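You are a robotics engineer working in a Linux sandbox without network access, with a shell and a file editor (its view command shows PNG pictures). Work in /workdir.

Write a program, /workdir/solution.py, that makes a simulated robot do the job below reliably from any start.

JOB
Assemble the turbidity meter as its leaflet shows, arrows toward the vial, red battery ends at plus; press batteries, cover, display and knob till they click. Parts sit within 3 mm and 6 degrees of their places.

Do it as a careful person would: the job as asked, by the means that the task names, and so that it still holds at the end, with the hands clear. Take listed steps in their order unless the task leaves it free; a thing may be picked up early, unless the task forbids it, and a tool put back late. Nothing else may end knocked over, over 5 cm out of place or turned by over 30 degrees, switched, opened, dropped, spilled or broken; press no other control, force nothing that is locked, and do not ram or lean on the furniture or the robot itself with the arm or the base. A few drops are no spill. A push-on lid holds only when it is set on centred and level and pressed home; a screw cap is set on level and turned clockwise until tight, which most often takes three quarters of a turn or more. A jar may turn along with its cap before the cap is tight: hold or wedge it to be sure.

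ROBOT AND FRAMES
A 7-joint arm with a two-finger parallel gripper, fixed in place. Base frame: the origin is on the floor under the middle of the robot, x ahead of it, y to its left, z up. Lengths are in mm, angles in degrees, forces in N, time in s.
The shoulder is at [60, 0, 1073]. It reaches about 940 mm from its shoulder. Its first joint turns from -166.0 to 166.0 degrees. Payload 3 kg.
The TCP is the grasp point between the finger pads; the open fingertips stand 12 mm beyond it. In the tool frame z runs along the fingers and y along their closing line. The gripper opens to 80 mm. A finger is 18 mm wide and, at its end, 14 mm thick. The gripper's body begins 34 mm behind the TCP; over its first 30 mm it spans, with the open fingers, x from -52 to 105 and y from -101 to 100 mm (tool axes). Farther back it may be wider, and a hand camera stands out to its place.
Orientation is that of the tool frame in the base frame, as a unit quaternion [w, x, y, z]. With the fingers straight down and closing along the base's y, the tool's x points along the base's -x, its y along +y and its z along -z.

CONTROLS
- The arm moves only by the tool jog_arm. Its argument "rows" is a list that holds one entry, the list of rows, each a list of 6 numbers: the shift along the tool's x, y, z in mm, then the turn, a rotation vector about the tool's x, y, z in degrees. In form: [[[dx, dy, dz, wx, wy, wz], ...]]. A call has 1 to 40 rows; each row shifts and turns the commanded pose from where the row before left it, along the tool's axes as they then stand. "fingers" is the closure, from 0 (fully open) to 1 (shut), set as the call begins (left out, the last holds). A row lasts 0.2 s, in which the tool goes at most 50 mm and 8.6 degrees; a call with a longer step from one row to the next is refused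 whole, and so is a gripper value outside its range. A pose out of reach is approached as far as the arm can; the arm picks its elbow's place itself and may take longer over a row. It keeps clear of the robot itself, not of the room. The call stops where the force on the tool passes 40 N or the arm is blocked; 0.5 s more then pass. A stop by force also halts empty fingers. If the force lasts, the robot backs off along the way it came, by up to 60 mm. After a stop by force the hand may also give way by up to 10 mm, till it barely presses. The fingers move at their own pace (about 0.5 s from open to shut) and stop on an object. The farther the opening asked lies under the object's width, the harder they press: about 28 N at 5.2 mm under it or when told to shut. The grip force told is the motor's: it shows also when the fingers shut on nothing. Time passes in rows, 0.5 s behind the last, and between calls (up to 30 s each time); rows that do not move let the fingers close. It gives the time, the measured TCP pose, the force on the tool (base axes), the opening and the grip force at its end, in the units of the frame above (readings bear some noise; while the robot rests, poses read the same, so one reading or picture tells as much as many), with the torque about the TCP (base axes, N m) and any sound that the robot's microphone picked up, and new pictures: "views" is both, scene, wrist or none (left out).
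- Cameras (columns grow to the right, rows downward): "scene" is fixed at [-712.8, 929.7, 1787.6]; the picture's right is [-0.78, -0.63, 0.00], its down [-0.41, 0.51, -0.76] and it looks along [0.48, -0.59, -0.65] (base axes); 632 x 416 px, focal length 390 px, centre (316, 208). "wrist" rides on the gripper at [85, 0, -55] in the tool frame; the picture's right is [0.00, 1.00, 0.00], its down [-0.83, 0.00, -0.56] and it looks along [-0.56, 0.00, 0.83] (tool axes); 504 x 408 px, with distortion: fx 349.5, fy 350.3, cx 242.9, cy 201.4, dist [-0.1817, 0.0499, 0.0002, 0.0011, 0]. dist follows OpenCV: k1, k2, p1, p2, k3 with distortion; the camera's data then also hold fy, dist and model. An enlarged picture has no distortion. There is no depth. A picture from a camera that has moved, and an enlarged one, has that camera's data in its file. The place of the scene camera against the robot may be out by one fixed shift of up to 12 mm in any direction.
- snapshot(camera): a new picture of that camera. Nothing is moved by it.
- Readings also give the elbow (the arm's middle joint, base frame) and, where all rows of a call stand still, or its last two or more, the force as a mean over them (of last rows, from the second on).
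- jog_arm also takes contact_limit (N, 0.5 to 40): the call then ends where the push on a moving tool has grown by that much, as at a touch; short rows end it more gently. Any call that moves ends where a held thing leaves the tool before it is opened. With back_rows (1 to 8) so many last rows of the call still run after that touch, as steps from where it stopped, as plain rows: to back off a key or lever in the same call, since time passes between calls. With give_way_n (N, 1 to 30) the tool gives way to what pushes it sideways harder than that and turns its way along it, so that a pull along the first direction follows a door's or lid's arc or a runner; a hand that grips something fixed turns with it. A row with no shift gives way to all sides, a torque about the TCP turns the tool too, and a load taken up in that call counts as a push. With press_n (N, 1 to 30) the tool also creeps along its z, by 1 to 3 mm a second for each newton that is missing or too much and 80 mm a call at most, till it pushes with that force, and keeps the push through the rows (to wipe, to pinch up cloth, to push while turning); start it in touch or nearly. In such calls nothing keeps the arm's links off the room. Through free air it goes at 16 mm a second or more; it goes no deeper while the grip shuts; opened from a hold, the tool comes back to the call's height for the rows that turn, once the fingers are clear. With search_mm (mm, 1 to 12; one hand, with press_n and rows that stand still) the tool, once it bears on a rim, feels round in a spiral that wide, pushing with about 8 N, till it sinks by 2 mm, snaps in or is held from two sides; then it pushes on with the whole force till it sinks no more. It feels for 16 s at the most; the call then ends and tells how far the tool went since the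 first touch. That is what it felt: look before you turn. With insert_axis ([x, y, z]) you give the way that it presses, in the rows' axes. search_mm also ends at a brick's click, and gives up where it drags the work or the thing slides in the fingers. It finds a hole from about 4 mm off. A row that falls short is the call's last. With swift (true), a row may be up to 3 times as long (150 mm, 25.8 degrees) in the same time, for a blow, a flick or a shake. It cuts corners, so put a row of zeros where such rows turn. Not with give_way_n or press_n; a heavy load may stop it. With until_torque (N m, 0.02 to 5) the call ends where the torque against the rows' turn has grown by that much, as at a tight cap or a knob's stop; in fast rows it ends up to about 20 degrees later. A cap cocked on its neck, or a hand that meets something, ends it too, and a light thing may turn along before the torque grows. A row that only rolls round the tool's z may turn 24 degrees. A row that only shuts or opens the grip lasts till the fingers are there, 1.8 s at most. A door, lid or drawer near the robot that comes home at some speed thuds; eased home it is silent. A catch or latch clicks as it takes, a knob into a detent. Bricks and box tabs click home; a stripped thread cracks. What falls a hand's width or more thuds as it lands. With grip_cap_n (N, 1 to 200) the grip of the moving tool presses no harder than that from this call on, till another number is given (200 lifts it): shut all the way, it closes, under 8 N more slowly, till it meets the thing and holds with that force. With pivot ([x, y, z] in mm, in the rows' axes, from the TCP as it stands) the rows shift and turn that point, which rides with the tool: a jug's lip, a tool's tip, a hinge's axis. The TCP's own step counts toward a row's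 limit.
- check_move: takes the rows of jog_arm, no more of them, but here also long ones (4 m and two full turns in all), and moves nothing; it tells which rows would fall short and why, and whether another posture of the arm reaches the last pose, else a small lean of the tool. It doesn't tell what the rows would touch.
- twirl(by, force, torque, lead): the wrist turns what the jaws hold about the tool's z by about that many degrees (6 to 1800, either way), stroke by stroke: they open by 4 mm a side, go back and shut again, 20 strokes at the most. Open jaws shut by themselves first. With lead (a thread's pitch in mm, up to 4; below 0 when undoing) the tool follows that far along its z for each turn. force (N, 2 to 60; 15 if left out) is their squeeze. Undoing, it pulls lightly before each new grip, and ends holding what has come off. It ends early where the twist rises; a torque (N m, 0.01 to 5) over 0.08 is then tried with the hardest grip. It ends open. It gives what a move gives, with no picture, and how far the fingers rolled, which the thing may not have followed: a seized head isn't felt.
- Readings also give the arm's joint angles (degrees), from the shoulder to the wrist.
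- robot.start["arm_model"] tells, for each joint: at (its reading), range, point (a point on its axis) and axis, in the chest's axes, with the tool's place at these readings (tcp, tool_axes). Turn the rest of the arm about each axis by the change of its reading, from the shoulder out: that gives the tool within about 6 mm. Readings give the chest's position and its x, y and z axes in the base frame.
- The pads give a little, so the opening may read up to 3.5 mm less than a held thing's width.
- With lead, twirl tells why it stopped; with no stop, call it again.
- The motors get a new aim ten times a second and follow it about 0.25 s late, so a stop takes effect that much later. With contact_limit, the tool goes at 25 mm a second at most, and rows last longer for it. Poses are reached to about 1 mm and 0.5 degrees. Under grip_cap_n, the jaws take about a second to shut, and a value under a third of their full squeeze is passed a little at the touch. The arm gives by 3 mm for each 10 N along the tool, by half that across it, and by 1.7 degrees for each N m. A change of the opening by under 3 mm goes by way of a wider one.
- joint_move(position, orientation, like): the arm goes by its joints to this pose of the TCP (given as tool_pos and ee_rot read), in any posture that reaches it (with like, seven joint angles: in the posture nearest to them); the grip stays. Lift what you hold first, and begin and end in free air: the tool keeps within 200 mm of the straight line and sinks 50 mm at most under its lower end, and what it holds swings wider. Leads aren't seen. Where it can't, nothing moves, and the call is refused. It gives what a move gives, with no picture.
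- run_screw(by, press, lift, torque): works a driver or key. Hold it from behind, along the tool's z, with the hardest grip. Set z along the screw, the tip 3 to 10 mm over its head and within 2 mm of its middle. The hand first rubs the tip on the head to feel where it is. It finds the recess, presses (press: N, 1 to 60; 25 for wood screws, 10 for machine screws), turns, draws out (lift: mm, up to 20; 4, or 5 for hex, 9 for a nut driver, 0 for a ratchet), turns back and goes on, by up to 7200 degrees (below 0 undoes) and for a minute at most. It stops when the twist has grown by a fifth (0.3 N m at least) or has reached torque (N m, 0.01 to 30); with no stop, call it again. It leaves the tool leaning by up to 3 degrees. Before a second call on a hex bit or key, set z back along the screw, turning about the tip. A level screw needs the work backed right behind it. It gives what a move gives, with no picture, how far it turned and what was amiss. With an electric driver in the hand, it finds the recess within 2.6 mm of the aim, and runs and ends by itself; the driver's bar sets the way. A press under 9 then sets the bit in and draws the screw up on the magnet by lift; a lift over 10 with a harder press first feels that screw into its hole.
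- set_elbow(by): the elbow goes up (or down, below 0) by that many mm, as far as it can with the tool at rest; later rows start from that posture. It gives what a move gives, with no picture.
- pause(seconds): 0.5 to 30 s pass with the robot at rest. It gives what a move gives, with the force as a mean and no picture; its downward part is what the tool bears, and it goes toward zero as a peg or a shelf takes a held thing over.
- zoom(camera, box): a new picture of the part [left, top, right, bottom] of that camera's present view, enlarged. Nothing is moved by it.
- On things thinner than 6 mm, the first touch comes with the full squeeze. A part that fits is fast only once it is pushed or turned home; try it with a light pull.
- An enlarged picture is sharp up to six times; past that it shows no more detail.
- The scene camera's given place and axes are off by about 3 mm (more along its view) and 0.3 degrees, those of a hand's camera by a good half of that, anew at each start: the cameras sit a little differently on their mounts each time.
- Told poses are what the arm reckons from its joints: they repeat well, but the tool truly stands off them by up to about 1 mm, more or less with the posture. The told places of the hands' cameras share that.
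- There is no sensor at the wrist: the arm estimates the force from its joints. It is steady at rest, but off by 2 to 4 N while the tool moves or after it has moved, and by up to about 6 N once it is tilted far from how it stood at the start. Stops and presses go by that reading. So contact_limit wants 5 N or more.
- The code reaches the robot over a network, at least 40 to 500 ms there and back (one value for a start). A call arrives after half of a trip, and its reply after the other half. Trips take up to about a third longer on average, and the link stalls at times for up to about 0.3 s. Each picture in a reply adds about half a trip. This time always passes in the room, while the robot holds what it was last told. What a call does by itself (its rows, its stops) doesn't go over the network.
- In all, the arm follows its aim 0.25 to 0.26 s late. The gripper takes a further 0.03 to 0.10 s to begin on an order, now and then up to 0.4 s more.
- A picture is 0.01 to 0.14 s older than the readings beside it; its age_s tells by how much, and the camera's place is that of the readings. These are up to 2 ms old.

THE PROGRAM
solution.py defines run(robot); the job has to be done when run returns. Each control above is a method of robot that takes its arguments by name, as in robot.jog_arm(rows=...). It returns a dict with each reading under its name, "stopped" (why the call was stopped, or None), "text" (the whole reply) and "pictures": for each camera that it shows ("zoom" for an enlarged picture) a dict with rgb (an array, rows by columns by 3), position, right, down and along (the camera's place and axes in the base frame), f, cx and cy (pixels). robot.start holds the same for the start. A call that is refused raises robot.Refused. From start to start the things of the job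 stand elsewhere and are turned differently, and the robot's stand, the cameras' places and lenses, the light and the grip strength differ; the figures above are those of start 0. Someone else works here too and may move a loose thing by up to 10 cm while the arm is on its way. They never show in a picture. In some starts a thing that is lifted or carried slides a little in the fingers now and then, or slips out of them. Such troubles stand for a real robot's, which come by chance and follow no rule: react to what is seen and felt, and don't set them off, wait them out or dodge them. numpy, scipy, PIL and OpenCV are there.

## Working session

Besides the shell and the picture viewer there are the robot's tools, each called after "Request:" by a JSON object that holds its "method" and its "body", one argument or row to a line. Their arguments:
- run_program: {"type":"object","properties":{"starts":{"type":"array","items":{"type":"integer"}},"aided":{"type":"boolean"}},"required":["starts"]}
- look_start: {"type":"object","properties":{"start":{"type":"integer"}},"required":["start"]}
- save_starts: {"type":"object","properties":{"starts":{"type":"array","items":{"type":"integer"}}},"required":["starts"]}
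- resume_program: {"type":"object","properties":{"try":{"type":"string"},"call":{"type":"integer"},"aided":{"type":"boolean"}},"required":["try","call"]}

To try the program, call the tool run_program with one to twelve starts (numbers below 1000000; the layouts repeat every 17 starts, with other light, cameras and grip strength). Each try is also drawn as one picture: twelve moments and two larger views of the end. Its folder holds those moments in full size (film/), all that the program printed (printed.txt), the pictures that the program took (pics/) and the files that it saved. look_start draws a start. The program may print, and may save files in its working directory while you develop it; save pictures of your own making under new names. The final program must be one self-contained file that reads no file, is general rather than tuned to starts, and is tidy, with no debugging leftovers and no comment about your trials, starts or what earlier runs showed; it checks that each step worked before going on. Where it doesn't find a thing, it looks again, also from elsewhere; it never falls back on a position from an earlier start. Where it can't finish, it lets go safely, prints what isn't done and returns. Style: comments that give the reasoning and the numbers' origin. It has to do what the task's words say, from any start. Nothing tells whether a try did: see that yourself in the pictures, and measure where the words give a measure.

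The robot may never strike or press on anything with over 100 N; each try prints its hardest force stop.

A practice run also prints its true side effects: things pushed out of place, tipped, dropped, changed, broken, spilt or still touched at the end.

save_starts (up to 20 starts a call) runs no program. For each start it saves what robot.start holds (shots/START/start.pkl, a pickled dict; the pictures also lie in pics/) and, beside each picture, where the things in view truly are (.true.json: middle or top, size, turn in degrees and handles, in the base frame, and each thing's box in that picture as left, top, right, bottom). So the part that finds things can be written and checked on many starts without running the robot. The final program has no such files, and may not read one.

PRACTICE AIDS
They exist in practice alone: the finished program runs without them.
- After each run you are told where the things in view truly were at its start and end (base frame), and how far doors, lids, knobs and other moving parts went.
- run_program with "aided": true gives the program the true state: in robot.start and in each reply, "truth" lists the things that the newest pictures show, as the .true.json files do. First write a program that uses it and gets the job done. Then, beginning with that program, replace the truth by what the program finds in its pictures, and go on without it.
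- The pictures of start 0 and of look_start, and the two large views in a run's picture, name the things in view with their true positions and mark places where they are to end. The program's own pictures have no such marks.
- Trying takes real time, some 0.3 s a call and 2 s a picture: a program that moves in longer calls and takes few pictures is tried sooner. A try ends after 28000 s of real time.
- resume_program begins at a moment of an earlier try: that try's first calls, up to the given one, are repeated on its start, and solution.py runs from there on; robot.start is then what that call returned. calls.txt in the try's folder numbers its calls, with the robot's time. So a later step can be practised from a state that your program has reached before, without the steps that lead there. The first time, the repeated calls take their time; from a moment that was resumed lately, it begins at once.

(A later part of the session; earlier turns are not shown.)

```bash
cd /workdir && cat src/80_job.py
```

```text
# ---------------------------------------------------------------------------------------------
# The job
# ---------------------------------------------------------------------------------------------

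HOUSING_TOP = at_height(rectangle(0, 0, *HOUSING), 0)
# Rows of pictures of the table, from the front, from above and from low down: the camera's x,
# y and z in the meter's frame and the hand's pitch.
SWEEPS = (((-280, -140, 0, 140, 280), -170, 330, 6), ((330, 200, 0, -200, -330), -60, 330, -4),
          ((-210, -70, 70, 210), -210, 230, -2))
TRIES = 8                       # for each step; a try that only clears the way counts too


class Assembler:
    def __init__(self, robot):
        self.arm = Arm(robot)
        self.meter = self.leaflet = self.white = None
        self.loose, self.fitted = [], {}
        self.fallen = set()     # kinds of which a part may lie any way up, also on the housing
        self.held = self.grip = None

    @property
    def floor(self):
        return self.meter[2, 3] - HOUSING_HEIGHT

    @property
    def ahead(self):
        return heading(self.meter[:3, 1])

    def others(self, *without):
        return [thing for thing in (*self.loose, *self.fitted.values()) if thing not in without]

    def space(self, *without):
        return Space(self.meter, self.leaflet, self.others(*without))

    # Looking

    def find_meter(self):
        """Look down round the robot from above all that stands on the tables."""
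        arm = self.arm
        arm.go(pose([*arm.aim[:2, 3], 1150], arm.aim[:3, :3]))
        own = heading(arm.tool[:3, 3] - SHOULDER)
        for distance, swing in itertools.product((340, 460), (0, 40, -40, 80, -80)):
            yaw = np.clip(own + swing * (1 if own < 20 else -1), -100, 100)
            arm.go(arm.camera_pose(SHOULDER + turn(z=yaw) @ [distance, 0, 200], yaw, 3))
            score, meter = spot_meter(arm.snapshot())
            if score > 0.72:
                view = arm.zoom(apply(meter, HOUSING_TOP), 0.2)
                self.meter = fit_meter([view], meter, (10, 10, 10, 5, 0.01, 0.01), (8, 4, 2))[0]
                if self.calibrate():
                    return True
                arm.go(raised(arm.aim, 200))
        return False

    def calibrate(self):
        """Measure the meter, the leaflet and the camera's errors from six turns and leans of the hand."""
        arm, tools, views = self.arm, [], []
        arm.go(pose(apply(self.meter, [0, -80, 280]), hand_rotation(self.ahead)), rest=2)
        wide = arm.snapshot()
        for yaw, pitch, y in ((0, 20, -30), (-80, 0, 0), (0, 0, 0), (80, 0, 0), (170, 0, 0), (0, -20, -80)):
            arm.go(pose(apply(self.meter, [0, y, 130]), hand_rotation(self.ahead + yaw, pitch)), rest=2)
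            tools.append(arm.tool)
            views.append(arm.zoom(apply(self.meter, HOUSING_TOP), 0.02))
        arm.mount = Mount(tools, [view.told for view in views])
        for view in views:
            view.place(arm.mount)
        self.meter, arm.mount.offset, miss, count = fit_meter(
            views, self.meter, (10, 10, 10, 5, 4, 0.4), (6, 3, 1.5, 1, 0.8))
        if miss > 0.4 or count < 600:
            return False
        for view in (wide, *views):
            view.place(arm.mount)
        self.white = housing_white(views, self.meter)
        housing = [apply(self.meter, HOUSING_KIND.vertices)]
        self.leaflet = find_leaflet([Scan(view, self.white, housing) for view in (wide, *views)], self.meter)
        return True

    def survey(self):
        """Map the loose things. If one is missing, look again from other places."""
        arm, scans = self.arm, []
        wanted = [step.kind for step in STEPS if step not in self.fitted] + [REST]
        covers = [apply(self.meter, at_height(outline, 0)) for outline in OPENINGS.values()]
        covers += [thing.vertices for thing in self.fitted.values()]
        self.rise()
        arm.set_opening(FULL_OPENING)
        for places, y, height, pitch in SWEEPS:
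            for x in places:
                tools = [arm.camera_pose(apply(self.meter, [x * share, y, height]), self.ahead, pitch)
                         for share in (1, 0.9, 0.8, 0.7, 0.5)]
                if self.look_from(tools):
                    view = arm.zoom(apply(self.meter, at_height(rectangle(x, -20, 300, 350), -20)), 0)
                    scans.append(Scan(view, self.white, covers))
            self.loose = map_table(scans, self.meter, self.leaflet, wanted, self.fallen)
            kinds = [thing.kind for thing in self.loose]
            missing = {kind for kind in wanted if kinds.count(kind) < wanted.count(kind)}
            if not missing:
                break
            if places is not SWEEPS[0][0]:
                self.fallen |= missing - {REST}
        for thing in self.loose:
            if thing.kind in self.fallen:
                self.inspect(thing)

    def look_from(self, tools):
        """Go to the first of these poses that is clear and within reach; False if none is."""
        space, points = self.space(), hand_points(self.arm.opening)
        for tool in tools:
            if (reach_left(tool) > 15 and space.clearance(apply(tool, points)) > 10
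                    and self.arm.can_follow(tool)):
                self.travel(tool)
                return True
        return False

    def look_at(self, point, swing):
        """Bring the camera before a point, to look at it along a line swing degrees off ahead."""
        tools = []
        for share, (back, up) in itertools.product((1, 0.7, 0.4, 0), ((135, 140), (90, 170), (200, 170), (270, 170))):
            yaw = self.ahead + swing * share
            pitch = 34 - math.degrees(math.atan2(back, up))     # the camera looks 34 degrees off the fingers
            tools.append(self.arm.camera_pose(point + turn(z=yaw) @ [-back, 0, up], yaw, pitch))
        return self.look_from(tools)

    def scan(self, thing, margin=0.35):
        """A close picture of a thing, with what stands before it masked."""
        view = self.arm.zoom(thing.vertices, margin)
        lying = thing in self.loose and thing is not self.held
        corners = thing.vertices[::len(thing.vertices) // 20]
        sight = corners + (view.camera[:3, 3] - corners) * np.linspace(0.02, 0.7, 70)[:, None, None]
        others = self.others(thing) + [Thing(HOUSING_KIND, self.meter)] * lying
        before = [other.vertices for other in others if other.distance(sight.reshape(-1, 3)) < -0.5]
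        return Scan(view, self.white, before, any_ground=not lying)

    def inspect(self, thing):
        """Find out from four sides how a thing lies."""
        middle = thing.where[:3, 3]
        scans = [self.scan(thing, 0.6) for swing in (-75, 0, 75, 150) if self.look_at(middle, swing)]
        if scans:
            floors = [self.floor] + [self.meter[2, 3]] * int(is_over(middle, self.meter, HOUSING, 10))
            thing.where = settle(scans, thing, floors)

    def measure_loose(self, thing):
        """Measure a thing close up."""
        scan, kind = self.scan(thing, 0.5), thing.kind
        where = fit_part([scan], kind, thing.where, np.eye(3), RESTING, (7, 4, 2, 1))
        where = read_direction([scan], kind, where)
        if rating(scan, kind, where) < FOUND:
            raise Setback(f"the {kind.name} is not where it was")
        thing.where = where

    def measure_held(self):
        """Follow a slide of the held part.

        One picture tells the distance poorly, but with the same error each time. So only the
        change since the grip shut counts, and only if it explains the picture clearly better.
        """
        grip, kind = self.grip, self.held.kind
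        self.held.where = self.arm.tool @ grip.hold
        scan = self.scan(self.held)
        seen = see_held(scan, kind, grip.hold)
        if grip.seen is None:
            grip.seen = seen
            return
        now, *before = (support(scan, kind, scan.view.tool @ hold, 0.6, spacing=1.5)[0]
                        for hold in (seen, grip.seen, grip.hold))
        if now > max(before) + 0.17:
            grip.hold = pose(grip.hold[:3, 3] + seen[:3, 3] - grip.seen[:3, 3],
                             seen[:3, :3] @ grip.seen[:3, :3].T @ grip.hold[:3, :3])
            grip.seen = seen

    def meter_here(self):
        """The meter's pose as seen from this posture, in which the arm has its own small error."""
        view = self.arm.zoom(apply(self.meter, HOUSING_TOP), 0)
        self.held.where = self.arm.tool @ self.grip.hold
        filled = {"bay" if step.kind is COVER else step.name for step in self.fitted}
        meter, _, miss, count = fit_meter(
            [view], self.meter, (0.7, 0.7, 0.05, 0.1, 0.001, 0.001), (2, 1),
            [name for name in OPENINGS if name not in filled], [thing.vertices for thing in self.others()])
        return meter if count > 40 and miss < 0.3 else self.meter

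    def measure_seated(self, step):
        """The pose of a part that is in or on its place, or None if no picture shows it there."""
        thing = Thing(step.kind, self.meter @ step.place)
        for swing in (None, 0, 70, -70):
            if swing is None or self.look_at(thing.where[:3, 3], swing):
                score, where = see_seated(self.scan(thing), step, thing.where)
                if score > FOUND:
                    return where
        return None

    # Moving

    def rise(self, height=90):
        """Go straight up till the TCP is this high above the housing."""
        self.arm.go(raised(self.arm.aim, max(self.meter[2, 3] + height - self.arm.aim[2, 3], 0)), pace=15)

    def travel(self, target):
        """Go to a pose over all that stands on the table."""
        arm, points = self.arm, hand_points(self.arm.opening)
        if self.held:
            carried = np.vstack([solid.surface(5) for solid in self.held.kind.solids])
            points = np.vstack([points, apply(self.grip.hold, carried)])
        for _ in range(3):
            way = plan_way(arm.aim, target, self.space(self.held), points, self.meter)
            if way is None:
                raise Setback("there is no clear way")
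            arm.go(*way, pace=20 if self.held else 35, rest=2)
            self.check_hold()
            if arm.is_at(target, 3, 1.5):
                return
            arm.lift_elbow()
        raise Setback("the arm did not get there")

    def check_hold(self):
        # The pads give, so the opening reads up to 3.5 mm less than the part's width.
        if self.held and self.arm.opening < self.grip.width - 4:
            name, self.held = self.held.kind.name, None
            raise Setback(f"the {name} is not in the fingers")

    def choose(self, thing, goals, nimble=False):
        """The best (grip, goal) for a thing that the arm's joints allow as well, or None."""
        for _, grip, goal in itertools.islice(plan_moves(thing, self.space(thing), goals, nimble), 25):
            pick, put = grip.tool(grip.where), raised(grip.tool(goal.where), goal.drop)
            if self.arm.can_follow(raised(pick, 70), pick, raised(pick, 70), raised(put, 60), put):
                return grip, goal
        return None

    def pick(self, thing, goals, nimble=False):
        """Take a thing in a grip that suits one of the goals; gives that goal, or None if none does."""
        arm = self.arm
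        for _ in range(3):
            plan = self.choose(thing, goals, nimble)
            if plan is None:
                return None
            grip, goal = plan
            thing.where = grip.where        # a round thing counts as turned to suit the grip
            arm.set_opening(grip.opening)
            self.travel(raised(grip.tool(grip.where), 62))
            self.measure_loose(thing)
            target = grip.tool(thing.where)
            if (np.linalg.norm(turn_vector(thing.where[:3, :3] @ grip.where[:3, :3].T)) < 12
                    and self.space(thing).cost(target, hand_points(grip.opening)) < np.inf):
                break
        else:
            raise Setback(f"the {thing.kind.name} was seen differently each time")
        # A last look with the fingertips just above it, as someone may have moved it meanwhile.
        above = raised(target, thing.vertices[:, 2].max() + 5 - apply(target, finger_points(grip.opening))[:, 2].min())
        if not arm.go(above, pace=15, contact_limit=TOUCH):
            raise Setback("the hand touched something on its way down")
        if not is_still_there(self.scan(thing), thing):
            raise Setback(f"the {thing.kind.name} has moved")
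        # A fingertip that brushes the table in the last millimetres does no harm.
        if not arm.go(target, pace=6, contact_limit=TOUCH) and not arm.is_at(target, 2.5, 2):
            raise Setback("the hand touched something on its way down")
        arm.set_opening(0)
        if arm.opening > grip.width + 2.5:
            arm.set_opening(grip.opening)
            raise Setback(f"the {thing.kind.name} lies askew in the fingers")
        # The pads centre the part and square it up; along them it stays where it was.
        along = apply(inverse(arm.tool), thing.where[:3, 3]) * [1, 0, 1] + grip.hold[:3, 3] * [0, 1, 0]
        grip.hold = pose(along, grip.hold[:3, :3])
        self.held, self.grip = thing, grip
        self.check_hold()
        self.measure_held()
        return goal

    def let_go(self):
        arm, self.held = self.arm, None
        arm.set_opening(self.grip.width + 6)
        arm.go(raised(arm.aim, 50), pace=12, rest=2)

    def set_down(self, goal):
        """Put the held thing on the table."""
        self.travel(raised(self.grip.tool(goal.where), goal.drop + 25))
        self.measure_held()
        self.arm.go(raised(self.grip.tool(goal.where), goal.drop or -1.5), pace=4, contact_limit=TOUCH)
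        self.check_hold()
        self.held.where = goal.where
        self.let_go()

    # Clearing the way

    def free_places(self, thing, step, keep_off=None):
        """Goals on the table in front of the meter, from where the thing can go on to its step.

        A quarter turn is the most that one grip allows, so a thing that is not upright may be
        laid on its side, with its top toward the robot.
        """
        kind, space = thing.kind, self.space(thing)
        taken = np.vstack([apply(other.where, solid.surface(10)) for other in self.others(thing)
                           for solid in other.kind.solids] + [apply(self.meter, FOOT.surface(10))])
        grid = np.array([(x, y, 0) for x in range(-300, 301, 20) for y in (-70, -90, -110, -130, -145)])
        spots = apply(self.meter, grid)[:, :2]
        room = np.linalg.norm(spots[:, None] - taken[None, :, :2], axis=2).min(axis=1) - max(kind.size) * 0.6
        costs = 0.3 * np.maximum(35 - room, 0) + np.abs(grid[:, 0]) / 150 + np.abs(grid[:, 1] + 115) / 20
        if keep_off is not None:        # by the half width of the gripper's body and some more
            costs += 0.2 * np.maximum(140 - np.linalg.norm(spots - keep_off[:2], axis=1), 0)
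        goals, free = [], room > 5
        for _ in range(4):
            if not free.any():
                break
            i = np.argmin(np.where(free, costs, np.inf))
            free &= np.linalg.norm(spots - spots[i], axis=1) > 50
            for yaw in range(0, 360, 30):
                level = turn(z=yaw) @ self.meter[:3, :3]
                where = resting(kind, level, *spots[i], self.floor)
                if kind.period or yaw == 0:
                    onward = next(plan_moves(Thing(kind, where), space, self.goals(step)), [25])[0]
                goals.append(Goal(costs[i] + min(onward, 25), where))
                if not thing.upright:
                    goals += [Goal(goals[-1].cost + drop, where, drop) for drop in (6, 12)]
                    goals += [Goal(costs[i] + 50 + drop + angle_between(side[:, 2], -self.meter[:3, 1]) / 10,
                                   resting(kind, side, *spots[i], self.floor), drop)
                              for roll in range(0, 360, 90) for drop in (0, 6)
                              for side in [level @ turn(y=90) @ turn(z=roll)]]
        return goals

    def step_of(self, thing):
        return next(step for step in STEPS if step.kind is thing.kind and step not in self.fitted)

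    def move_aside(self, thing, keep_off=None, depth=2):
        """Bring a thing to a free place, or else one that hems it in; False if nothing can be done."""
        goals = self.free_places(thing, self.step_of(thing), keep_off)
        goal = self.pick(thing, goals, nimble=True)
        if goal is not None:
            self.set_down(goal)
            return True
        return self.make_room(thing, goals, True, depth)

    def make_room(self, thing, goals, nimble, depth):
        """Move aside a loose thing that stands where the hand has to be to grip this one."""
        movable = [other for other in self.loose if other.kind is not REST]
        for _, grip, _ in itertools.islice(plan_moves(thing, self.space(*movable), goals, nimble), depth * 2):
            hand = apply(grip.tool(grip.where), hand_points(grip.opening))
            for other in movable:
                if (other is not thing and other.distance(hand) < 3
                        and self.move_aside(other, thing.where[:3, 3], depth - 1)):
                    return True
        return False

    # Assembling

    def goals(self, step):
        """The poses from which a part ends in its place."""
        kind = step.kind
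        if kind is BATTERY:         # a battery may roll, which lets the hand lean away from the leaflet
            turns = [(0, turn()), (3, turn(x=8)), (3, turn(x=-8))]
        else:
            turns = [(0, turn(z=yaw)) for yaw in range(0, 360, kind.period or 15)]
        return [Goal(cost + 0.3 * (drop - step.drops[0]), self.meter @ step.place @ pose(rotation=spin), drop)
                for cost, spin in turns for drop in step.drops]

    def fetch(self, step):
        """Get a part for this step into the hand and give the goal that the grip suits.

        If no plain grip fits both ends, the part goes by way of a free place, and None is given.
        """
        things = sorted((thing for thing in self.loose if thing.kind is step.kind),
                        key=lambda thing: (not thing.upright, np.linalg.norm(thing.where[:3, 3] - SHOULDER)))
        if not things:
            raise Setback(f"the {step.kind.name} was not found")
        goals = self.goals(step)
        in_place = Thing(step.kind, goals[0].where)
        if (next(plan_moves(in_place, self.space(*things[:1]), goals), None) is None
                and self.make_room(in_place, goals, False, 2)):
            return None
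        for thing in things:
            goal = self.pick(thing, goals) if thing.upright else None
            if goal is not None:
                return goal
        if not any(self.move_aside(thing) for thing in things):
            raise Setback(f"no grip on the {step.kind.name} is clear")
        return None

    def insert(self, step, goal):
        """Line the held part up with its place and put it in."""
        arm, grip, clicks = self.arm, self.grip, self.arm.clicks
        for _ in range(3):
            self.measure_held()
            seat = grip.tool(self.meter_here() @ inverse(self.meter) @ goal.where)
            foot = apply(grip.hold, [0, 0, -step.kind.size[2] / 2])
            arm.line_up(raised(seat, max(step.entry, goal.drop) + 3), foot, 0.4)
            self.check_hold()
            arm.go(raised(seat, goal.drop or -2), pace=3, contact_limit=TOUCH)
            self.check_hold()

            def is_in():
                if step.clicks:
                    return step.kind is BATTERY or arm.clicks > clicks
                return arm.tool[2, 3] - seat[2, 3] < max(goal.drop + 2, step.entry - 8)

            if not is_in():
                arm.feel(20 if step.clicks else 9)
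                self.check_hold()
            if is_in():
                return
            arm.go(raised(seat, step.entry + 12), pace=8, rest=2)
            self.check_hold()
        raise Setback(f"the {step.kind.name} would not go in")

    def press(self, step):
        """Press a part down with the shut fingers till it clicks or stops; True if it is home then."""
        arm, clicks = self.arm, self.arm.clicks
        arm.set_opening(0)
        top = apply(self.meter @ step.place, [0, 0, step.kind.size[2] / 2 + FINGERTIP])
        tool = pose(top, hand_rotation(self.ahead))
        self.travel(raised(tool, 30))
        arm.go(raised(tool, 12), pace=10, contact_limit=TOUCH)
        for force in (15, 25) if step.clicks else (TOUCH,):
            arm.go(raised(tool, -10), pace=2, contact_limit=force)
            if arm.clicks > clicks:
                break
        home = arm.clicks > clicks if step.clicks else abs(arm.tool[2, 3] - tool[2, 3]) < 2.5
        arm.go(raised(tool, 50), pace=15, rest=2)
        arm.set_opening(FULL_OPENING)
        return home

    def finish(self, step, clicked):
        """Check a part that was let go at its place; press it unless it is known to be home."""
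        kind, seat = step.kind, self.meter @ step.place
        where, home = self.measure_seated(step), False
        if where is not None:
            off = inverse(seat) @ where
            if kind.period and abs(wrap(heading(off[:3, 0]) * 360 / kind.period)) > 45:
                raise Setback(f"the {kind.name} stands the wrong way round")
            home = clicked if step.clicks else off[2, 3] < 2.5
        if not (home or self.press(step) or clicked):
            raise Setback(f"the {kind.name} is not in its place")
        self.fitted[step] = Thing(kind, seat)

    def assemble(self, step):
        """One try at a step."""
        arm = self.arm
        arm.lift_elbow()
        goal = self.fetch(step)
        if goal is None:
            return
        thing = self.held
        self.travel(raised(self.grip.tool(goal.where), step.entry + 12))
        clicks = arm.clicks
        try:
            self.insert(step, goal)
        except Setback:
            if self.held:
                raise
            # It slipped out right above its place, so it may have fallen in.
            arm.go(raised(arm.aim, 10), pace=5)
        self.let_go()
        self.loose.remove(thing)
        self.finish(step, arm.clicks > clicks)

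    def free_hand(self):
        """Put what the hand holds on a free place or, if there is no way to one, down where it is."""
        if not self.held:
            return
        grip, space = self.grip, self.space(self.held)
        points = hand_points(grip.width + 6)
        places = [(goal.cost + space.cost(put, points), goal)
                  for goal in self.free_places(self.held, self.step_of(self.held))
                  for put in [raised(grip.tool(goal.where), goal.drop)] if put[2, 2] < -0.35]
        for cost, goal in sorted(places, key=lambda place: place[0])[:4]:
            if self.held and cost < np.inf and self.arm.can_follow(raised(grip.tool(goal.where), 25)):
                try:
                    self.set_down(goal)
                except Setback:
                    continue
        if self.held:
            self.arm.go(raised(self.arm.aim, self.floor - self.arm.aim[2, 3]), pace=5, contact_limit=TOUCH)
            self.let_go()

    def complete(self, step):
        """Try a step till it is done; gives the last setback if it cannot be."""
        setback, stale = "no way to it was found", False
        for _ in range(TRIES):
            try:
                if stale:
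                    self.free_hand()
                    self.survey()
                    stale = False
                self.assemble(step)
            except Setback as error:
                print(f"{step.name}: {error}; looking again.")
                self.fallen.add(step.kind)
                setback, stale = str(error), True
            if step in self.fitted:
                return None
        return setback

    def work(self):
        """Do the steps in their order; gives the reason if the job had to be left."""
        if not self.find_meter():
            return "the meter was not found"
        self.survey()
        for step in STEPS:
            setback = self.complete(step)
            if setback:
                return setback
        return None


def run(robot):
    assembler = Assembler(robot)
    try:
        reason = assembler.work()
    except Setback as setback:
        reason = str(setback)
    if assembler.leaflet is not None:
        assembler.free_hand()
        assembler.rise(150)
    if reason:
        left = ", ".join(step.name for step in STEPS if step not in assembler.fitted)
        print(f"Not done: {left}, because {reason}.")
    else:
        print("The meter is assembled.")
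```

```bash
cd /workdir && cat dev/env.py dev/tail.py dev/tip.py dev/reg.py dev/seat.py dev/sim.py dev/mk.sh; ls runs
```

```text
import glob,pickle,sys,json,os,time
sys.path.insert(0,'/workdir/dev')
_src=''.join(open(f).read() for f in sorted(glob.glob('/workdir/src/*.py')))
open('/tmp/_sol.py','w').write(_src)
exec(compile(_src,'/tmp/_sol.py','exec'))
np.set_printoptions(precision=2,suppress=True,linewidth=200)
def rpose(r):
    q=r['ee_rot']; return pose(r['tool_pos'],Rotation.from_quat([*q[1:],q[0]]).as_matrix())
def survey(i):
    d='/workdir/runs/%s_start%d/'%('005' if i<9 else '006',i)
    rs=[pickle.load(open(d+'o%d.pkl'%k,'rb')) for k in range(4)]
    tr={}
    for r in rs:
        for t in r['truth']: tr[t['name'],tuple(t['centre'])]=t
    st=pickle.load(open('/workdir/shots/%d/start.pkl'%i,'rb'))
    mt=Mount([rpose(st)],[told_pose(st['pictures']['wrist'])])
    vs=[View(r['pictures']['wrist'],mt,r['opening']) for r in rs]
    M,off=pickle.load(open('/workdir/dev/meters.pkl','rb'))[i][:2]
    M=shifted(M,-mt.shift); M[2,3]=766
    M,off,e,n=fit_meter(vs,M,(5,5,.3,2,2,.2),(6,3,2))
    mt.offset=off
    for v in vs: v.place(mt)
    return vs,list(tr.values()),M
def show(im,f='/workdir/dev/v.png'): cv2.imwrite(f,np.ascontiguousarray(np.clip(im,0,255).astype(np.uint8)[...,::-1]))
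def tile(ims,cols):
    ims=list(ims)
    while len(ims)%cols: ims.append(ims[0]*0)
    return np.vstack([np.hstack(ims[i:i+cols]) for i in range(0,len(ims),cols)])
KN={'lamp block':LAMP,'sensor block':SENSOR,'lens block':LENS,'sealed sample vial':VIAL,'light hood':HOOD,'green battery':BATTERY,'battery cover':COVER,'display module':DISPLAY,'zero knob':KNOB,'battery rest':REST}
def mkview(d):
    v=View.__new__(View); v.__dict__.update(d); v.rgb=v.rgb.astype(np.float32); v.smooth=cv2.GaussianBlur(v.rgb,(0,0),1.0); return v
def draw(im,view,kind,T,col=(0,255,0),s=1):
    for c,_,px,n in outline(view,kind,T,1.5,True):
        for u,v in px*s:
            if 0<=u<im.shape[1] and 0<=v<im.shape[0]: im[int(v),int(u)]=col
def housing_pts(M): return apply(M,Box((0,0,-12.5),(*HOUSING,25)).vertices)


# ---- dev only
import pickle,traceback,re
KN={'lamp block':LAMP,'sensor block':SENSOR,'lens block':LENS,'sealed sample vial':VIAL,'light hood':HOOD,'green battery':BATTERY,'battery cover':COVER,'display module':DISPLAY,'zero knob':KNOB,'battery rest':REST}
np.set_printoptions(precision=2,suppress=True,linewidth=200)
LOG=open('log.txt','w'); VIEWS=[]; A=[None]
def log(*a): print(*a,file=LOG,flush=True)
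class Spy:
    def __init__(s,r): s.r=r; s.start=r.start; s.Refused=r.Refused; s.n=0; s.last=[]
    def __getattr__(s,name):
        def f(**k):
            rep=getattr(s.r,name)(**k); s.n+=1
            if 'truth' in rep and name in('zoom','snapshot'): s.last=rep['truth']
            kk={a:(round(b,2) if isinstance(b,float) else b) for a,b in k.items() if a not in('rows','insert_axis')}
            if name=='jog_arm':
                ex=[p for p in rep['text'].split('\n') if p.split(':')[0] not in ('time_s','tool_pos','ee_rot','contact_force','mean force','ft_torque','opening','finger_force','joint angles','elbow','chest position','chest axes') and not p.startswith('joints allow')]
                ex=' '.join(ex).replace('the force on the tool changed by as much as was asked; the commanded pose now lies on the row\'s line, as far along as the tool got','TOUCH')
                log('   %d r%d'%(s.n,len(k['rows'][0])),kk or '',rep['time_s'],rep['tool_pos'],rep['contact_force'],rep['opening'],[int(q) for q in rep['joint angles']],ex)
            elif name in('set_elbow','joint_move'): log('   %d'%s.n,name,rep['tool_pos'],[int(q) for q in rep['joint angles']],rep['stopped'])
            elif name=='check_move' and 'would fall short' in rep: log('   %d'%s.n,rep['text'])
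            return rep
        return f
def _wrap(cls,name,before=None,after=None):
    f=getattr(cls,name)
    def g(self,*a,**k):
        c=before(self,*a,**k) if before else None
        try: r=f(self,*a,**k)
        except Setback as e:
            if not hasattr(e,'seen'): e.seen=1; log('!! SETBACK in',name,e)
            raise
        if after: after(self,r,c,*a,**k)
        return r
    setattr(cls,name,g)
TAG=['']
def _keep(self,v,c,*a,**k):
    s=A[0]; VIEWS.append((TAG[0],dict(v.__dict__,smooth=None,rgb=v.rgb.astype(np.uint8),truth=self.robot.last,call=self.robot.n)))
_wrap(Arm,'zoom',after=_keep); _wrap(Arm,'snapshot',after=_keep)
def _truth(s,th):
    c=[t for t in s.arm.robot.last if KN.get(t['name']) is th.kind]
    if not c: return ''
    t=min(c,key=lambda t:np.linalg.norm(th.where[:3,3]-t['centre']))
    return 'err %s yaw %.0f tilt %s'%(th.where[:3,3]-t['centre'],wrap(heading(th.where[:3,0])-t['yaw']) if th.kind.period else 0,t['tilt'])
def _tag(t):
    def f(s,*a,**k):
        th=a[0] if a and isinstance(a[0],Thing) else s.held
        TAG[0]=t+(' '+th.kind.name if th else '')
        return (th.where.copy() if th else None,s.grip.hold.copy() if s.grip else None)
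    return f
def _note(s,th,start=None):
    VIEWS[-1][1].update(kind=th.kind.name,where=th.where.copy(),start=start)
def _loc(s,th): return apply(inverse(s.meter),th.where[:3,3]).round().astype(int).tolist()
_wrap(Assembler,'calibrate',_tag('cal'),lambda s,r,c:log('calibrated',r,s.meter[:3,3],s.arm.mount.shift,s.arm.mount.offset[:3,3],s.white))
_wrap(Assembler,'survey',_tag('survey'),lambda s,r,c:log('survey',len(s.loose),[(t.kind.name[:4],*_loc(s,t)) for t in s.loose],'leaflet',apply(inverse(s.meter),s.leaflet[:3,3])))
_wrap(Assembler,'measure_loose',_tag('hover'),lambda s,r,c,th:(_note(s,th,c[0]),log(' hover',th.kind.name,'#%d'%(len(VIEWS)-1),th.where[:3,3]-c[0][:3,3],_truth(s,th))))
_wrap(Assembler,'measure_held',_tag('held'),lambda s,r,c:(_note(s,s.held,c[1]),log(' held #%d'%(len(VIEWS)-1),s.grip.hold[:3,3]-c[1][:3,3],turn_vector(s.grip.hold[:3,:3]@c[1][:3,:3].T),_truth(s,s.held))))
_wrap(Assembler,'meter_here',_tag('meter'),lambda s,r,c:log(' meter',r[:3,3]-s.meter[:3,3]))
_wrap(Assembler,'assemble',lambda s,st:log('=====',st.name),lambda s,r,c,st:log(' done',_truth(s,s.fitted[st]) if st in s.fitted else 'not yet'))
_wrap(Assembler,'let_go',lambda s:TAG.__setitem__(0,'left '+s.grip_kind))
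_wrap(Assembler,'move_aside',lambda s,t,*a:log(' ASIDE',t.kind.name))
_wrap(Assembler,'inspect',_tag('inspect'),lambda s,r,c,th:log(' inspect',th.kind.name,'#%d'%(len(VIEWS)-1),_loc(s,th),'z axis',th.where[:3,2],_truth(s,th)))
_wrap(Assembler,'press',None,lambda s,r,c,st:log(' pressed',r))
_wrap(Assembler,'measure_seated',None,lambda s,r,c,st:log(' seated #%d'%(len(VIEWS)-1),None if r is None else (inverse(s.meter@st.place)@r)[:3,3]))
def _plan(s,r,c,thing,goals,nimble=False):
    s.grip_kind=thing.kind.name
    if r is None: log(' plan none',thing.kind.name,_loc(s,thing))
    else:
        g,goal=r; a,b=g.tool(g.where),g.tool(goal.where)
        log(' plan',thing.kind.name,_loc(s,thing),'w %.0f o %.0f cost %.1f+%.1f yaw %.0f->%.0f lean %.0f->%.0f drop %.0f'%(g.width,g.opening,g.cost,goal.cost,hand_yaw(a)-s.ahead,hand_yaw(b)-s.ahead,angle_between(a[:3,2],-UP),angle_between(b[:3,2],-UP),goal.drop),apply(inverse(s.meter),goal.where[:3,3]).round() if nimble else '','up %.1f'%goal.where[2,2] if nimble else '')
_wrap(Assembler,'choose',None,_plan)
_ist=is_still_there
def is_still_there(scan,th):
    VIEWS[-1]=('last '+th.kind.name,VIEWS[-1][1]); _note(A[0],th); log(' last #%d %.2f'%(len(VIEWS)-1,support(scan,th.kind,th.where,2.5)[0]),_truth(A[0],th)); return _ist(scan,th)
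_sh=see_held
def see_held(scan,kind,hold):
    r=_sh(scan,kind,hold); VIEWS[-1][1].update(seen=r); log(' seen',r[:3,3]-hold[:3,3],turn_vector(r[:3,:3]@hold[:3,:3].T)[1].round(1)); return r
def _tt(s,r,c):
    T={(t['name'],tuple(t['centre'])):t for _,d in VIEWS[c:] for t in d['truth'] if t['name'] in KN}.values()
    miss=[(t['name'],apply(inverse(s.meter),t['centre']).round().tolist(),t['tilt']) for t in T if min([np.linalg.norm(o.where[:3,3]-t['centre']) for o in s.others() if o.kind is KN[t['name']]],default=99)>5]
    if miss: log(' MISSED',miss)
_wrap(Assembler,'survey',lambda s:len(VIEWS),_tt)
_init=Assembler.__init__
def _i(s,robot): A[0]=s; _init(s,robot)
Assembler.__init__=_i
_run=run
def run(robot):
    try: _run(Spy(robot))
    except Exception as e: log(traceback.format_exc()); print('CRASH',repr(e))
    finally: s=A[0]; pickle.dump(VIEWS,open('views.pkl','wb')); pickle.dump((s.meter,s.white,s.leaflet),open('M.pkl','wb'))
from env import *
import env
from multiprocessing import Pool
cv2.setNumThreads(1)
r='/workdir/runs/017_start9'; (M,white,L),V=pickle.load(open(r+'/M.pkl','rb')),pickle.load(open(r+'/views.pkl','rb'))
def close(name):
    ds=[d for t,d in V if t.startswith('look '+name)]; t=ds[0]['target']; k=KN[name]
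    sc=[Scan(mkview(d),white) for d in ds]; t0=time.time()
    th=Thing(k,resting(k,turn(),t['centre'][0]+5,t['centre'][1]-4,740))
    w=settle(sc,th,[740]); f=w@pose(rotation=turn(x=180))
    ims=[]
    for s in sc:
        im=cv2.resize(s.view.rgb,None,fx=.5,fy=.5,interpolation=cv2.INTER_AREA); draw(im,s.view,k,w,(255,0,255),.5); ims.append(im[::-1,::-1])
    print(name,'err',w[:3,3]-t['centre'],'z',w[:3,2],'rating',np.array([rating(s,k,w) for s in sc]),'ev',np.array([sum(evidence(s,g,w) for g in k.signs) for s in sc]),np.array([sum(evidence(s,g,f) for g in k.signs) for s in sc]),'%.0fs'%(time.time()-t0))
    return ims
def wide(n):
    ds=[d for t,d in V if t=='survey'][-14:][:n]; covers=[apply(M,at_height(o,0)) for o in OPENINGS.values()]; t0=time.time()
    f=map_table([Scan(mkview(d),white,covers) for d in ds],M,L,[s.kind for s in STEPS]+[REST],{s.kind for s in STEPS})
    T=[t for d in ds for t in d['truth'] if t['name'] in KN]
    def e(th): t=min([t for t in T if KN[t['name']] is th.kind],key=lambda t:np.linalg.norm(th.where[:3,3]-t['centre'])); return np.linalg.norm(th.where[:3,3]-t['centre']),t['tilt']
    print(n,'%.0fs'%(time.time()-t0),[(th.kind.name[:4],'%.2f'%[s for s,t in map_table.all if t is th][0],'e%.0f t%d'%e(th),'%.0f'%angle_between(th.where[:3,2],UP)) for th in f])
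    print('  false',sorted([('%.2f'%s,th.kind.name[:4],*apply(inverse(M),th.where[:3,3]).round().astype(int).tolist()) for s,th in map_table.all if e(th)[0]>15 and s>.45])[::-1][:12])
if __name__=='__main__':
    with Pool(2) as P:
        if 'c' in sys.argv[1]: show(tile(sum(P.map(close,['sensor block','lens block','sealed sample vial','light hood','display module','zero knob']),[]),6))
        if 'w' in sys.argv[1]: P.map(wide,(5,10))
# reg.py survey|held|hover runs...
from env import *
from multiprocessing import Pool
cv2.setNumThreads(1)
K={k.name:k for k in KN.values()}
def load(r): return pickle.load(open(r+'/M.pkl','rb')),pickle.load(open(r+'/views.pkl','rb'))
def sv(r):
    (M,white,L),V=load(r); i0=[t for t,d in V].index('survey'); ds=[d for t,d in V[i0:i0+5]]
    tr={(t['name'],tuple(t['centre'])):t for t,d in V[:i0+6] for t in d['truth']}.values()
    covers=[apply(M,at_height(o,0)) for o in OPENINGS.values()]
    sc=[Scan(mkview(d),white,covers) for d in ds]
    q=0;L=find_leaflet([Scan(mkview(d),white,[apply(M,BODY[0].vertices)]) for t,d in V[i0-7:i0]],M)
    tl=[t for t in tr if t['name']=='leaflet'][0]; e=apply(inverse(M),apply(L,[0,0,161.5]))-apply(inverse(M),tl['centre'])
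    t0=time.time(); f=map_table(sc,M,L,[s.kind for s in STEPS]+[REST],()); out=[]; f=[([s for s,t in map_table.all if t is th][0],th) for th in f]
    for s,th in f:
        c=[np.linalg.norm(th.where[:2,3]-t['centre'][:2]) for t in tr if KN.get(t['name']) is th.kind]
        if s<0.72 or min(c,default=99)>3: out.append('%s %.2f e%.0f'%(th.kind.name,s,min(c,default=99)))
    false=[(round(s,2),th.kind.name) for s,th in map_table.all if s>0.45 and min([np.linalg.norm(th.where[:2,3]-t['centre'][:2]) for t in tr if KN.get(t['name']) is th.kind],default=99)>10]
    return '%s leaf %.2f %s n=%d %s false %s %.0fs'%(r[14:],q,e[:2].round(),len(f),out,sorted(false)[::-1][:2],time.time()-t0)
def held(r):
    (M,white,L),V=load(r); out=[]; prev=None
    for i,(t,d) in enumerate(V):
        if t.startswith('hover'): prev=None
        if 'seen' not in d: continue
        v=mkview(d); k=K[d['kind']]; seen=see_held(Scan(v,white,(),True),k,d['start'])
        if prev is None: prev=seen; first=np.r_[(seen[:3,3]-d['start'][:3,3])[[0,2]],turn_vector(seen[:3,:3]@d['start'][:3,:3].T)[1]]; continue
        out.append((k.name,r[16:17]+r[23:]+'#%d'%i,first,np.r_[(seen[:3,3]-prev[:3,3])[[0,2]],turn_vector(seen[:3,:3]@prev[:3,:3].T)[1]])); prev=seen
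    return out
if __name__=='__main__':
    rs=[r for p in sys.argv[2:] for r in sorted(glob.glob('/workdir/runs/%s*'%p))]
    with Pool(2) as P:
        if sys.argv[1]=='survey':
            for l in P.imap(sv,rs): print(l)
        else:
            a=sum(P.map(held,rs),[]); np.set_printoptions(precision=1)
            for k in K:
                v=[x for x in a if x[0]==k]
                if v: print(k,len(v),'first',np.median([x[2] for x in v],0),np.std([x[2] for x in v],0),'change',np.median([abs(x[3]) for x in v],0),*['%s%s'%(x[1],x[3]) for x in v if np.hypot(*x[3][:2])>1.2 or abs(x[3][2])>2])
# seated check on saved 'left' views
from env import *
from multiprocessing import Pool
cv2.setNumThreads(1)
K={k.name:k for k in KN.values()}
def one(r):
    (M,white,L),V=pickle.load(open(r+'/M.pkl','rb')),pickle.load(open(r+'/views.pkl','rb')); o=[]
    for i,(t,d) in enumerate(V):
        if not t.startswith('left'): continue
        k=K[t[5:]]; v=mkview(d); sc=Scan(v,white,(),True)
        c=v.on_plane([[v.width/2,v.height/2]],770)[0]
        st=min((s for s in STEPS if s.kind is k),key=lambda s:np.linalg.norm((M@s.place)[:3,3]-c))
        seat=M@st.place; q,w=see_seated(sc,st,seat); off=inverse(seat)@w
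        tr=min([np.r_[np.linalg.norm(x['centre']-seat[:3,3]),x['centre']-seat[:3,3]] for x in d['truth'] if KN.get(x['name']) is k],key=lambda a:a[0],default=np.zeros(4))
        o.append('%s#%d %.2f z%.1f/%.1f y%.0f%s'%(k.name[:4],i,q,off[2,3],tr[3],heading(off[:3,0]),' FAR' if tr[0]>10 else ''))
    return r[14:],o
if __name__=='__main__':
    with Pool(2) as P:
        for r,o in P.imap(one,[r for p in sys.argv[1:] for r in sorted(glob.glob('/workdir/runs/%s*'%p))]): print(r,' | '.join(o))
# offline planning of whole layouts with true poses; sim.py [shake seed count]
from env import *
from multiprocessing import Pool
cv2.setNumThreads(1)
def layouts():
    if not os.path.exists('lay.pkl'): pickle.dump([survey(i)[1:] for i in range(17)],open('lay.pkl','wb'))
    return pickle.load(open('lay.pkl','rb'))
class FakeArm:
    def can_follow(s,*a): return True
    def lift_elbow(s): pass
    aim=np.eye(4)
    def set_opening(s,w): pass
    def go(s,*a,**k): pass
    def wipe(s,sh,f): s.log.append(sh.round())
class Sim(Assembler):
    def __init__(s,i):
        tr,M=layouts()[i]; s.meter=M; s.arm=FakeArm(); s.fitted={}; s.held=None; s.log=s.arm.log=[]; s.loose=[]
        for t in tr:
            if t['name']=='leaflet':
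                c=apply(inverse(M),t['centre']); s.leaflet=M@pose((c[0],c[1]-92.6-1.5,-23),turn(x=-35))
            elif t['name'] in KN: s.loose.append(Thing(KN[t['name']],pose(t['centre'],turn(z=t['yaw']))))
        s.at=pose(apply(M,[0,-80,200]),hand_rotation(s.ahead))
    def way(s,target,pts,thing):
        if plan_way(s.at,target,s.space(thing),pts,s.meter) is None: s.log.append('NOWAY')
        s.at=target
    def pick(s,thing,goals,nimble=False):
        p=s.choose(thing,goals,nimble)
        if p is None: return None
        g,goal=p; thing.where=g.where; s.way(raised(g.tool(g.where),62),hand_points(g.opening),None); s.at=g.tool(g.where)
        pts=np.vstack([hand_points(g.width),apply(g.hold,np.vstack([x.surface(5) for x in thing.kind.solids]))])
        s.way(raised(g.tool(goal.where),goal.drop+(25 if nimble else 30+20*(thing.kind is HOOD))),pts,thing); s.held=thing
        if nimble: s.log.append('%s%s lean %.0f>%.0f roll %.0f off %.0f d%d'%(thing.kind.name[:4],apply(inverse(s.meter),thing.where[:3,3])[:2].round().astype(int),angle_between(g.tool(g.where)[:3,2],-UP),angle_between(g.tool(goal.where)[:3,2],-UP),math.degrees(g.tool(g.where)[2,1]),g.hold[0,3],goal.drop))
        return goal
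    def set_down(s,goal): s.held.where=goal.where; s.held=None
    def go(s):
        for st in STEPS:
            for n in range(8):
                try: goal=s.fetch(st)
                except Setback as e: s.log.append('FAIL %s %s'%(st.name,[apply(inverse(s.meter),t.where[:3,3])[:2].round() for t in s.loose if t.kind is st.kind])); return
                if goal is not None: s.loose.remove(s.held); s.held=None; s.fitted[st]=Thing(st.kind,s.meter@st.place); break
            else: s.log.append('LOOP '+st.name); return
def one(i):
    s=Sim(i); t0=time.time(); n=len(s.loose); s.go(); return i,n,'%.0fs'%(time.time()-t0),*s.log
if __name__=='__main__':
    layouts()
    with Pool(2) as P:
        for r in P.imap(one,range(17)): print(*r)
cd /workdir; cat src/*.py dev/tail.py > solution.py; python -m py_compile solution.py
002_start1
003_start0
004_start0
005_start0
005_start1
005_start2
005_start3
005_start4
005_start5
005_start6
005_start7
005_start8
006_start10
006_start11
006_start12
006_start13
006_start14
006_start15
006_start16
006_start9
007_start9
008_start9
009_start9
010_start0
010_start10
010_start3
010_start4
010_start7
011_start1
012_start0
012_start1
013_start0
013_start1
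014_start2
014_start3
014_start4
014_start5
014_start6
014_start7
015_start1
015_start16
015_start3
015_start7
016_start8
016_start9
017_start9
```

```bash
cd /workdir/dev && export OMP_NUM_THREADS=1 OPENBLAS_NUM_THREADS=1 PYTHONUNBUFFERED=1 && time python tip.py cw; python seat.py 015_start1; python reg.py survey 015
```

```text
lens block err [ 0.6   0.46 -0.02] z [-0.9  -0.44 -0.  ] rating [1.   0.85 1.   0.89] ev [0.25 0.   0.43 0.  ] [-0.06  0.   -0.13  0.  ] 1s
sensor block err [ 0.86  0.34 -0.03] z [-0.82 -0.57 -0.  ] rating [0.98 0.97 1.   1.  ] ev [0.27 0.4  0.   0.  ] [ 0.    0.    0.   -0.15] 1s
light hood err [0.73 0.59 0.02] z [-0.  0. -1.] rating [0.76 0.93 0.84 0.89] ev [0.19 0.19 0.22 0.25] [0. 0. 0. 0.] 1s
sealed sample vial err [1.28 0.18 0.18] z [-0.97  0.23 -0.  ] rating [0.39 0.58 0.65 0.57] ev [0 0 0 0] [0 0 0 0] 1s
zero knob err [0.97 0.25 0.68] z [-0.79 -0.61 -0.  ] rating [0.98 1.   1.   0.97] ev [0.   0.   0.   0.12] [ 0.   -0.17  0.    0.  ] 1s
display module err [ 0.59  0.67 -0.04] z [-0.71  0.7  -0.  ] rating [0.94 0.91 0.32 0.83] ev [0.28 0.   0.   0.  ] [ 0.    0.   -0.16 -0.07] 1s
5 54s [('cove', '1.00', 'e1 t0', '0'), ('sens', '1.00', 'e1 t90', '90'), ('lens', '0.99', 'e1 t90', '90'), ('knob', '0.99', 'e1 t90', '90'), ('sens', '0.97', 'e1 t0', '0'), ('vial', '0.94', 'e1 t0', '0'), ('lamp', '0.87', 'e1 t0', '0'), ('hood', '0.86', 'e1 t180', '0'), ('batt', '0.81', 'e1 t0', '0'), ('batt', '0.77', 'e2 t9', '0'), ('disp', '0.77', 'e1 t90', '90'), ('batt', '0.65', 'e1 t9', '0')]
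  false [('0.61', 'batt', 262, 79, -23), ('0.60', 'batt', 296, 95, -23), ('0.59', 'batt', 276, 94, -23), ('0.48', 'vial', 157, 33, -14), ('0.47', 'cove', 261, -85, -19), ('0.45', 'vial', 148, 33, -14)]
10 117s [('cove', '1.00', 'e1 t0', '0'), ('sens', '1.00', 'e1 t90', '90'), ('lens', '0.99', 'e1 t90', '90'), ('knob', '0.99', 'e1 t90', '90'), ('sens', '0.97', 'e1 t0', '0'), ('batt', '0.97', 'e1 t0', '0'), ('lamp', '0.96', 'e1 t0', '0'), ('vial', '0.94', 'e1 t0', '0'), ('hood', '0.86', 'e1 t180', '0'), ('batt', '0.86', 'e2 t9', '0'), ('batt', '0.85', 'e1 t9', '0'), ('disp', '0.78', 'e1 t90', '90')]
  false [('0.71', 'batt', 288, 69, -23), ('0.67', 'batt', 275, 95, -23), ('0.65', 'batt', 262, 78, -23), ('0.60', 'batt', 297, 95, -23), ('0.58', 'cove', 261, -85, -19), ('0.55', 'batt', 246, -103, -23), ('0.51', 'vial', 40, -135, -14), ('0.48', 'vial', 157, 33, -14), ('0.48', 'batt', 302, 86, -23), ('0.48', 'batt', 301, 85, -23), ('0.47', 'vial', 148, 33, -14), ('0.46', 'vial', 224, 81, -14)]
015_start1 batt#19 0.96 z7.3/7.2 y-1 | batt#25 0.77 z6.4/7.2 y-0 | cove#31 1.00 z1.6/1.2 y0 | disp#48 1.00 z1.8/1.2 y0 | knob#54 1.00 z0.5/1.2 y-0 | lens#60 1.00 z2.8/1.2 y-0 | lamp#66 0.98 z1.2/1.2 y-0 | sens#86 1.00 z0.7/1.2 y-0 | sens#101 1.00 z0.9/1.2 y-0 | vial#107 0.91 z3.5/1.2 y0 | hood#113 0.98 z0.5/1.2 y-1
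015_start16 batt#24 0.55 z2.1/7.4 y1 | batt#34 0.75 z7.1/7.4 y-0 | cove#40 1.00 z1.8/1.4 y-0 | disp#50 1.00 z1.7/1.4 y-0
015_start1 leaf 0.00 [ 4. -2.] n=12 [] false [(0.65, 'battery rest'), (0.59, 'battery rest')] 23s
015_start16 leaf 0.00 [-37.   0.] n=11 [] false [(0.61, 'cover'), (0.45, 'battery rest')] 25s
015_start3 leaf 0.00 [ 1. -4.] n=12 ['battery 0.69 e2'] false [(0.61, 'battery rest'), (0.57, 'battery rest')] 26s
015_start7 leaf 0.00 [6. 2.] n=10 ['display 0.71 e0'] false [(0.54, 'battery rest'), (0.52, 'cover')] 24s
real	2m1.824s
user	2m56.741s
sys	0m0.455s
```

```bash
cd /workdir && grep -h -E "^(survey| MISSED|calib)" runs/015_start{7,16,3}/log.txt | cut -c1-420; cat dev/sv.py dev/ov.py
```

```text
calibrated True [500.9  516.06 763.87] [-0.74 -1.41 -0.37] [-1.32 -1.93  2.78] [161.28 138.71 113.57]
survey 12 [('knob', 219, 151, -18), ('batt', 227, -62, -23), ('lens', -101, -144, -8), ('batt', 202, -145, -19), ('sens', -300, -50, -8), ('lamp', -159, -66, -8), ('vial', 150, -29, 3), ('sens', -219, -142, -8), ('batt', 290, -111, -19), ('hood', 273, 130, -4), ('cove', 101, -106, -19), ('disp', -31, -106, -19)] leaflet [-36.53  77.75 -22.97]
survey 8 [('knob', 219, 151, -18), ('batt', 227, -62, -23), ('lens', -102, -144, -8), ('sens', -219, -142, -8), ('sens', -300, -50, -8), ('lamp', -159, -66, -8), ('vial', 150, -29, 3), ('hood', 273, 130, -4)] leaflet [-36.53  77.75 -22.97]
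survey 8 [('knob', 219, 151, -18), ('batt', 227, -62, -23), ('sens', -219, -142, -8), ('lens', -102, -144, -8), ('sens', -301, -50, -8), ('lamp', -159, -66, -8), ('vial', 150, -29, 3), ('hood', 273, 130, -4)] leaflet [-36.53  77.75 -22.97]
survey 8 [('knob', 219, 151, -18), ('batt', 226, -62, -23), ('sens', -218, -142, -8), ('lens', -101, -144, -8), ('sens', -300, -50, -8), ('lamp', -159, -66, -8), ('vial', 150, -29, 3), ('hood', 273, 130, -4)] leaflet [-36.53  77.75 -22.97]
survey 8 [('knob', 219, 151, -18), ('batt', 226, -62, -23), ('sens', -219, -142, -8), ('lens', -101, -144, -8), ('sens', -300, -50, -8), ('lamp', -159, -66, -8), ('hood', 273, 130, -4), ('vial', 150, -29, 3)] leaflet [-36.53  77.75 -22.97]
survey 8 [('knob', 219, 151, -18), ('batt', 227, -62, -23), ('sens', -219, -142, -8), ('sens', -301, -50, -8), ('lens', -102, -144, -8), ('lamp', -159, -66, -8), ('hood', 273, 130, -4), ('vial', 150, -29, 3)] leaflet [-36.53  77.75 -22.97]
survey 8 [('knob', 219, 151, -18), ('batt', 226, -62, -23), ('lens', -102, -145, -8), ('sens', -301, -50, -8), ('sens', -219, -142, -8), ('lamp', -159, -66, -8), ('vial', 150, -29, 3), ('hood', 273, 130, -4)] leaflet [-36.53  77.75 -22.97]
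survey 8 [('knob', 219, 151, -18), ('batt', 226, -62, -23), ('lens', -101, -144, -8), ('sens', -300, -50, -8), ('sens', -219, -142, -8), ('hood', 273, 130, -4), ('lamp', -159, -66, -8), ('vial', 150, -29, 3)] leaflet [-36.53  77.75 -22.97]
calibrated True [430.02 445.43 764.63] [ 0.55 -1.39 -0.4 ] [ 2.15 -0.5  -2.39] [161.04 156.71 138.87]
survey 12 [('sens', -157, -11, -8), ('hood', 83, -142, -4), ('knob', 131, 35, -18), ('vial', 205, 32, 3), ('batt', 247, -85, -23), ('batt', 211, -95, -19), ('cove', 146, -57, -19), ('disp', -215, -39, -19), ('batt', 318, 13, -19), ('lamp', -270, 27, -8), ('sens', -256, 137, -8), ('lens', -127, -68, -8)] leaflet [ -4.08  81.49 -22.97]
survey 8 [('batt', 247, -85, -23), ('hood', 83, -142, -4), ('sens', -232, 16, -8), ('vial', 205, 32, 3), ('knob', 132, -32, -16), ('sens', -256, 137, -8), ('lens', -127, -68, -8), ('lamp', -270, 27, -8)] leaflet [ -4.08  81.49 -22.97]
survey 8 [('batt', 247, -85, -23), ('hood', 83, -142, -4), ('sens', -232, 16, -8), ('vial', 205, 32, 3), ('knob', 132, -31, -16), ('sens', -256, 137, -8), ('lens', -127, -68, -8), ('lamp', -270, 27, -8)] leaflet [ -4.08  81.49 -22.97]
calibrated True [768.65  11.67 764.55] [-1.35 -1.47 -0.64] [-0.68  0.55 -2.1 ] [178.35 162.34 141.06]
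survey 12 [('batt', 246, -86, -23), ('hood', -83, -122, -4), ('sens', -270, -141, -8), ('sens', -126, -63, -8), ('vial', 133, 41, 3), ('cove', 175, -59, -19), ('knob', -116, 10, -18), ('lamp', -318, -73, -8), ('lens', 64, -103, -8), ('batt', 292, -106, -19), ('disp', -158, -123, -19), ('batt', 323, -138, -19)] leaflet [ 21.49  77.61 -22.97]
survey 8 [('batt', 246, -86, -23), ('sens', -270, -141, -8), ('hood', -83, -122, -4), ('vial', 133, 40, 3), ('sens', -126, -63, -8), ('knob', -116, 9, -16), ('lamp', -318, -73, -8), ('lens', 64, -103, -8)] leaflet [ 21.49  77.61 -22.97]
survey 8 [('batt', 246, -86, -23), ('sens', -270, -142, -8), ('sens', -126, -63, -8), ('hood', -83, -122, -4), ('vial', 133, 40, 3), ('knob', -116, 9, -18), ('lamp', -318, -73, -8), ('lens', 64, -103, -8)] leaflet [ 21.49  77.61 -22.97]
survey 8 [('batt', 246, -86, -23), ('sens', -270, -141, -8), ('vial', 132, 41, 3), ('hood', -83, -122, -4), ('sens', -126, -63, -8), ('knob', -116, 10, -18), ('lamp', -318, -73, -8), ('lens', 64, -103, -8)] leaflet [ 21.49  77.61 -22.97]
survey 8 [('batt', 246, -86, -23), ('sens', -270, -141, -8), ('hood', -83, -122, -4), ('sens', -126, -63, -8), ('vial', 133, 40, 3), ('knob', -116, 9, -16), ('lamp', -318, -73, -8), ('lens', 64, -103, -8)] leaflet [ 21.49  77.61 -22.97]
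survey 8 [('batt', 246, -86, -23), ('sens', -270, -142, -8), ('hood', -83, -122, -4), ('sens', -126, -64, -8), ('vial', 133, 40, 3), ('knob', -116, 9, -18), ('lamp', -318, -73, -8), ('lens', 64, -103, -8)] leaflet [ 21.49  77.61 -22.97]
survey 8 [('batt', 246, -86, -23), ('sens', -270, -141, -8), ('vial', 133, 40, 3), ('sens', -126, -63, -8), ('hood', -83, -121, -4), ('knob', -116, 10, -18), ('lamp', -318, -73, -8), ('lens', 64, -103, -8)] leaflet [ 21.49  77.61 -22.97]
survey 8 [('batt', 246, -86, -23), ('sens', -270, -141, -8), ('vial', 133, 41, 3), ('sens', -126, -63, -8), ('hood', -83, -121, -4), ('knob', -116, 9, -16), ('lens', 64, -103, -8), ('lamp', -318, -73, -8)] leaflet [ 21.49  77.61 -22.97]
# sv.py run cols scale pattern
import sys,pickle,cv2,numpy as np,re
vs=pickle.load(open('/workdir/runs/%s/views.pkl'%sys.argv[1],'rb')); cols=int(sys.argv[2]); sc=float(sys.argv[3]); pat=sys.argv[4]
o=[]
for i,(t,d) in enumerate(vs):
    if re.search(pat,'%d %s'%(i,t)):
        a=cv2.resize(d['rgb'][::-1,::-1,::-1],(int(504*sc),int(408*sc)),interpolation=cv2.INTER_AREA).copy()
        cv2.putText(a,'%d %s'%(i,t),(3,a.shape[0]-5),0,0.42,(0,255,255),1);o.append(a)
while len(o)%cols:o.append(o[0]*0)
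cv2.imwrite('/workdir/dev/v.png',np.vstack([np.hstack(o[i:i+cols]) for i in range(0,len(o),cols)]))
# ov.py cols scale run#idx ... : held/hover views with the prior (green) and fit (magenta)
from env import *
cols=int(sys.argv[1]); sc=float(sys.argv[2]); o=[]; C={}
K={k.name:k for k in KN.values()}
for a in sys.argv[3:]:
    r,i=a.split('#')
    if r not in C: C[r]=pickle.load(open('/workdir/runs/%s/views.pkl'%r,'rb'))
    t,d=C[r][int(i)]; v=mkview(d); im=cv2.resize(v.rgb,None,fx=sc,fy=sc,interpolation=cv2.INTER_AREA)
    if 'seen' in d:
        draw(im,v,K[d['kind']],v.tool@d['start'],(0,255,0),sc); draw(im,v,K[d['kind']],v.tool@d['seen'],(255,0,255),sc)
    elif 'where' in d: draw(im,v,K[d['kind']],d['where'],(255,0,255),sc)
    im=np.ascontiguousarray(im[::-1,::-1]); cv2.putText(im,a[-9:],(3,14),0,0.45,(255,255,0),1); o.append(im)
show(tile(o,cols))
```

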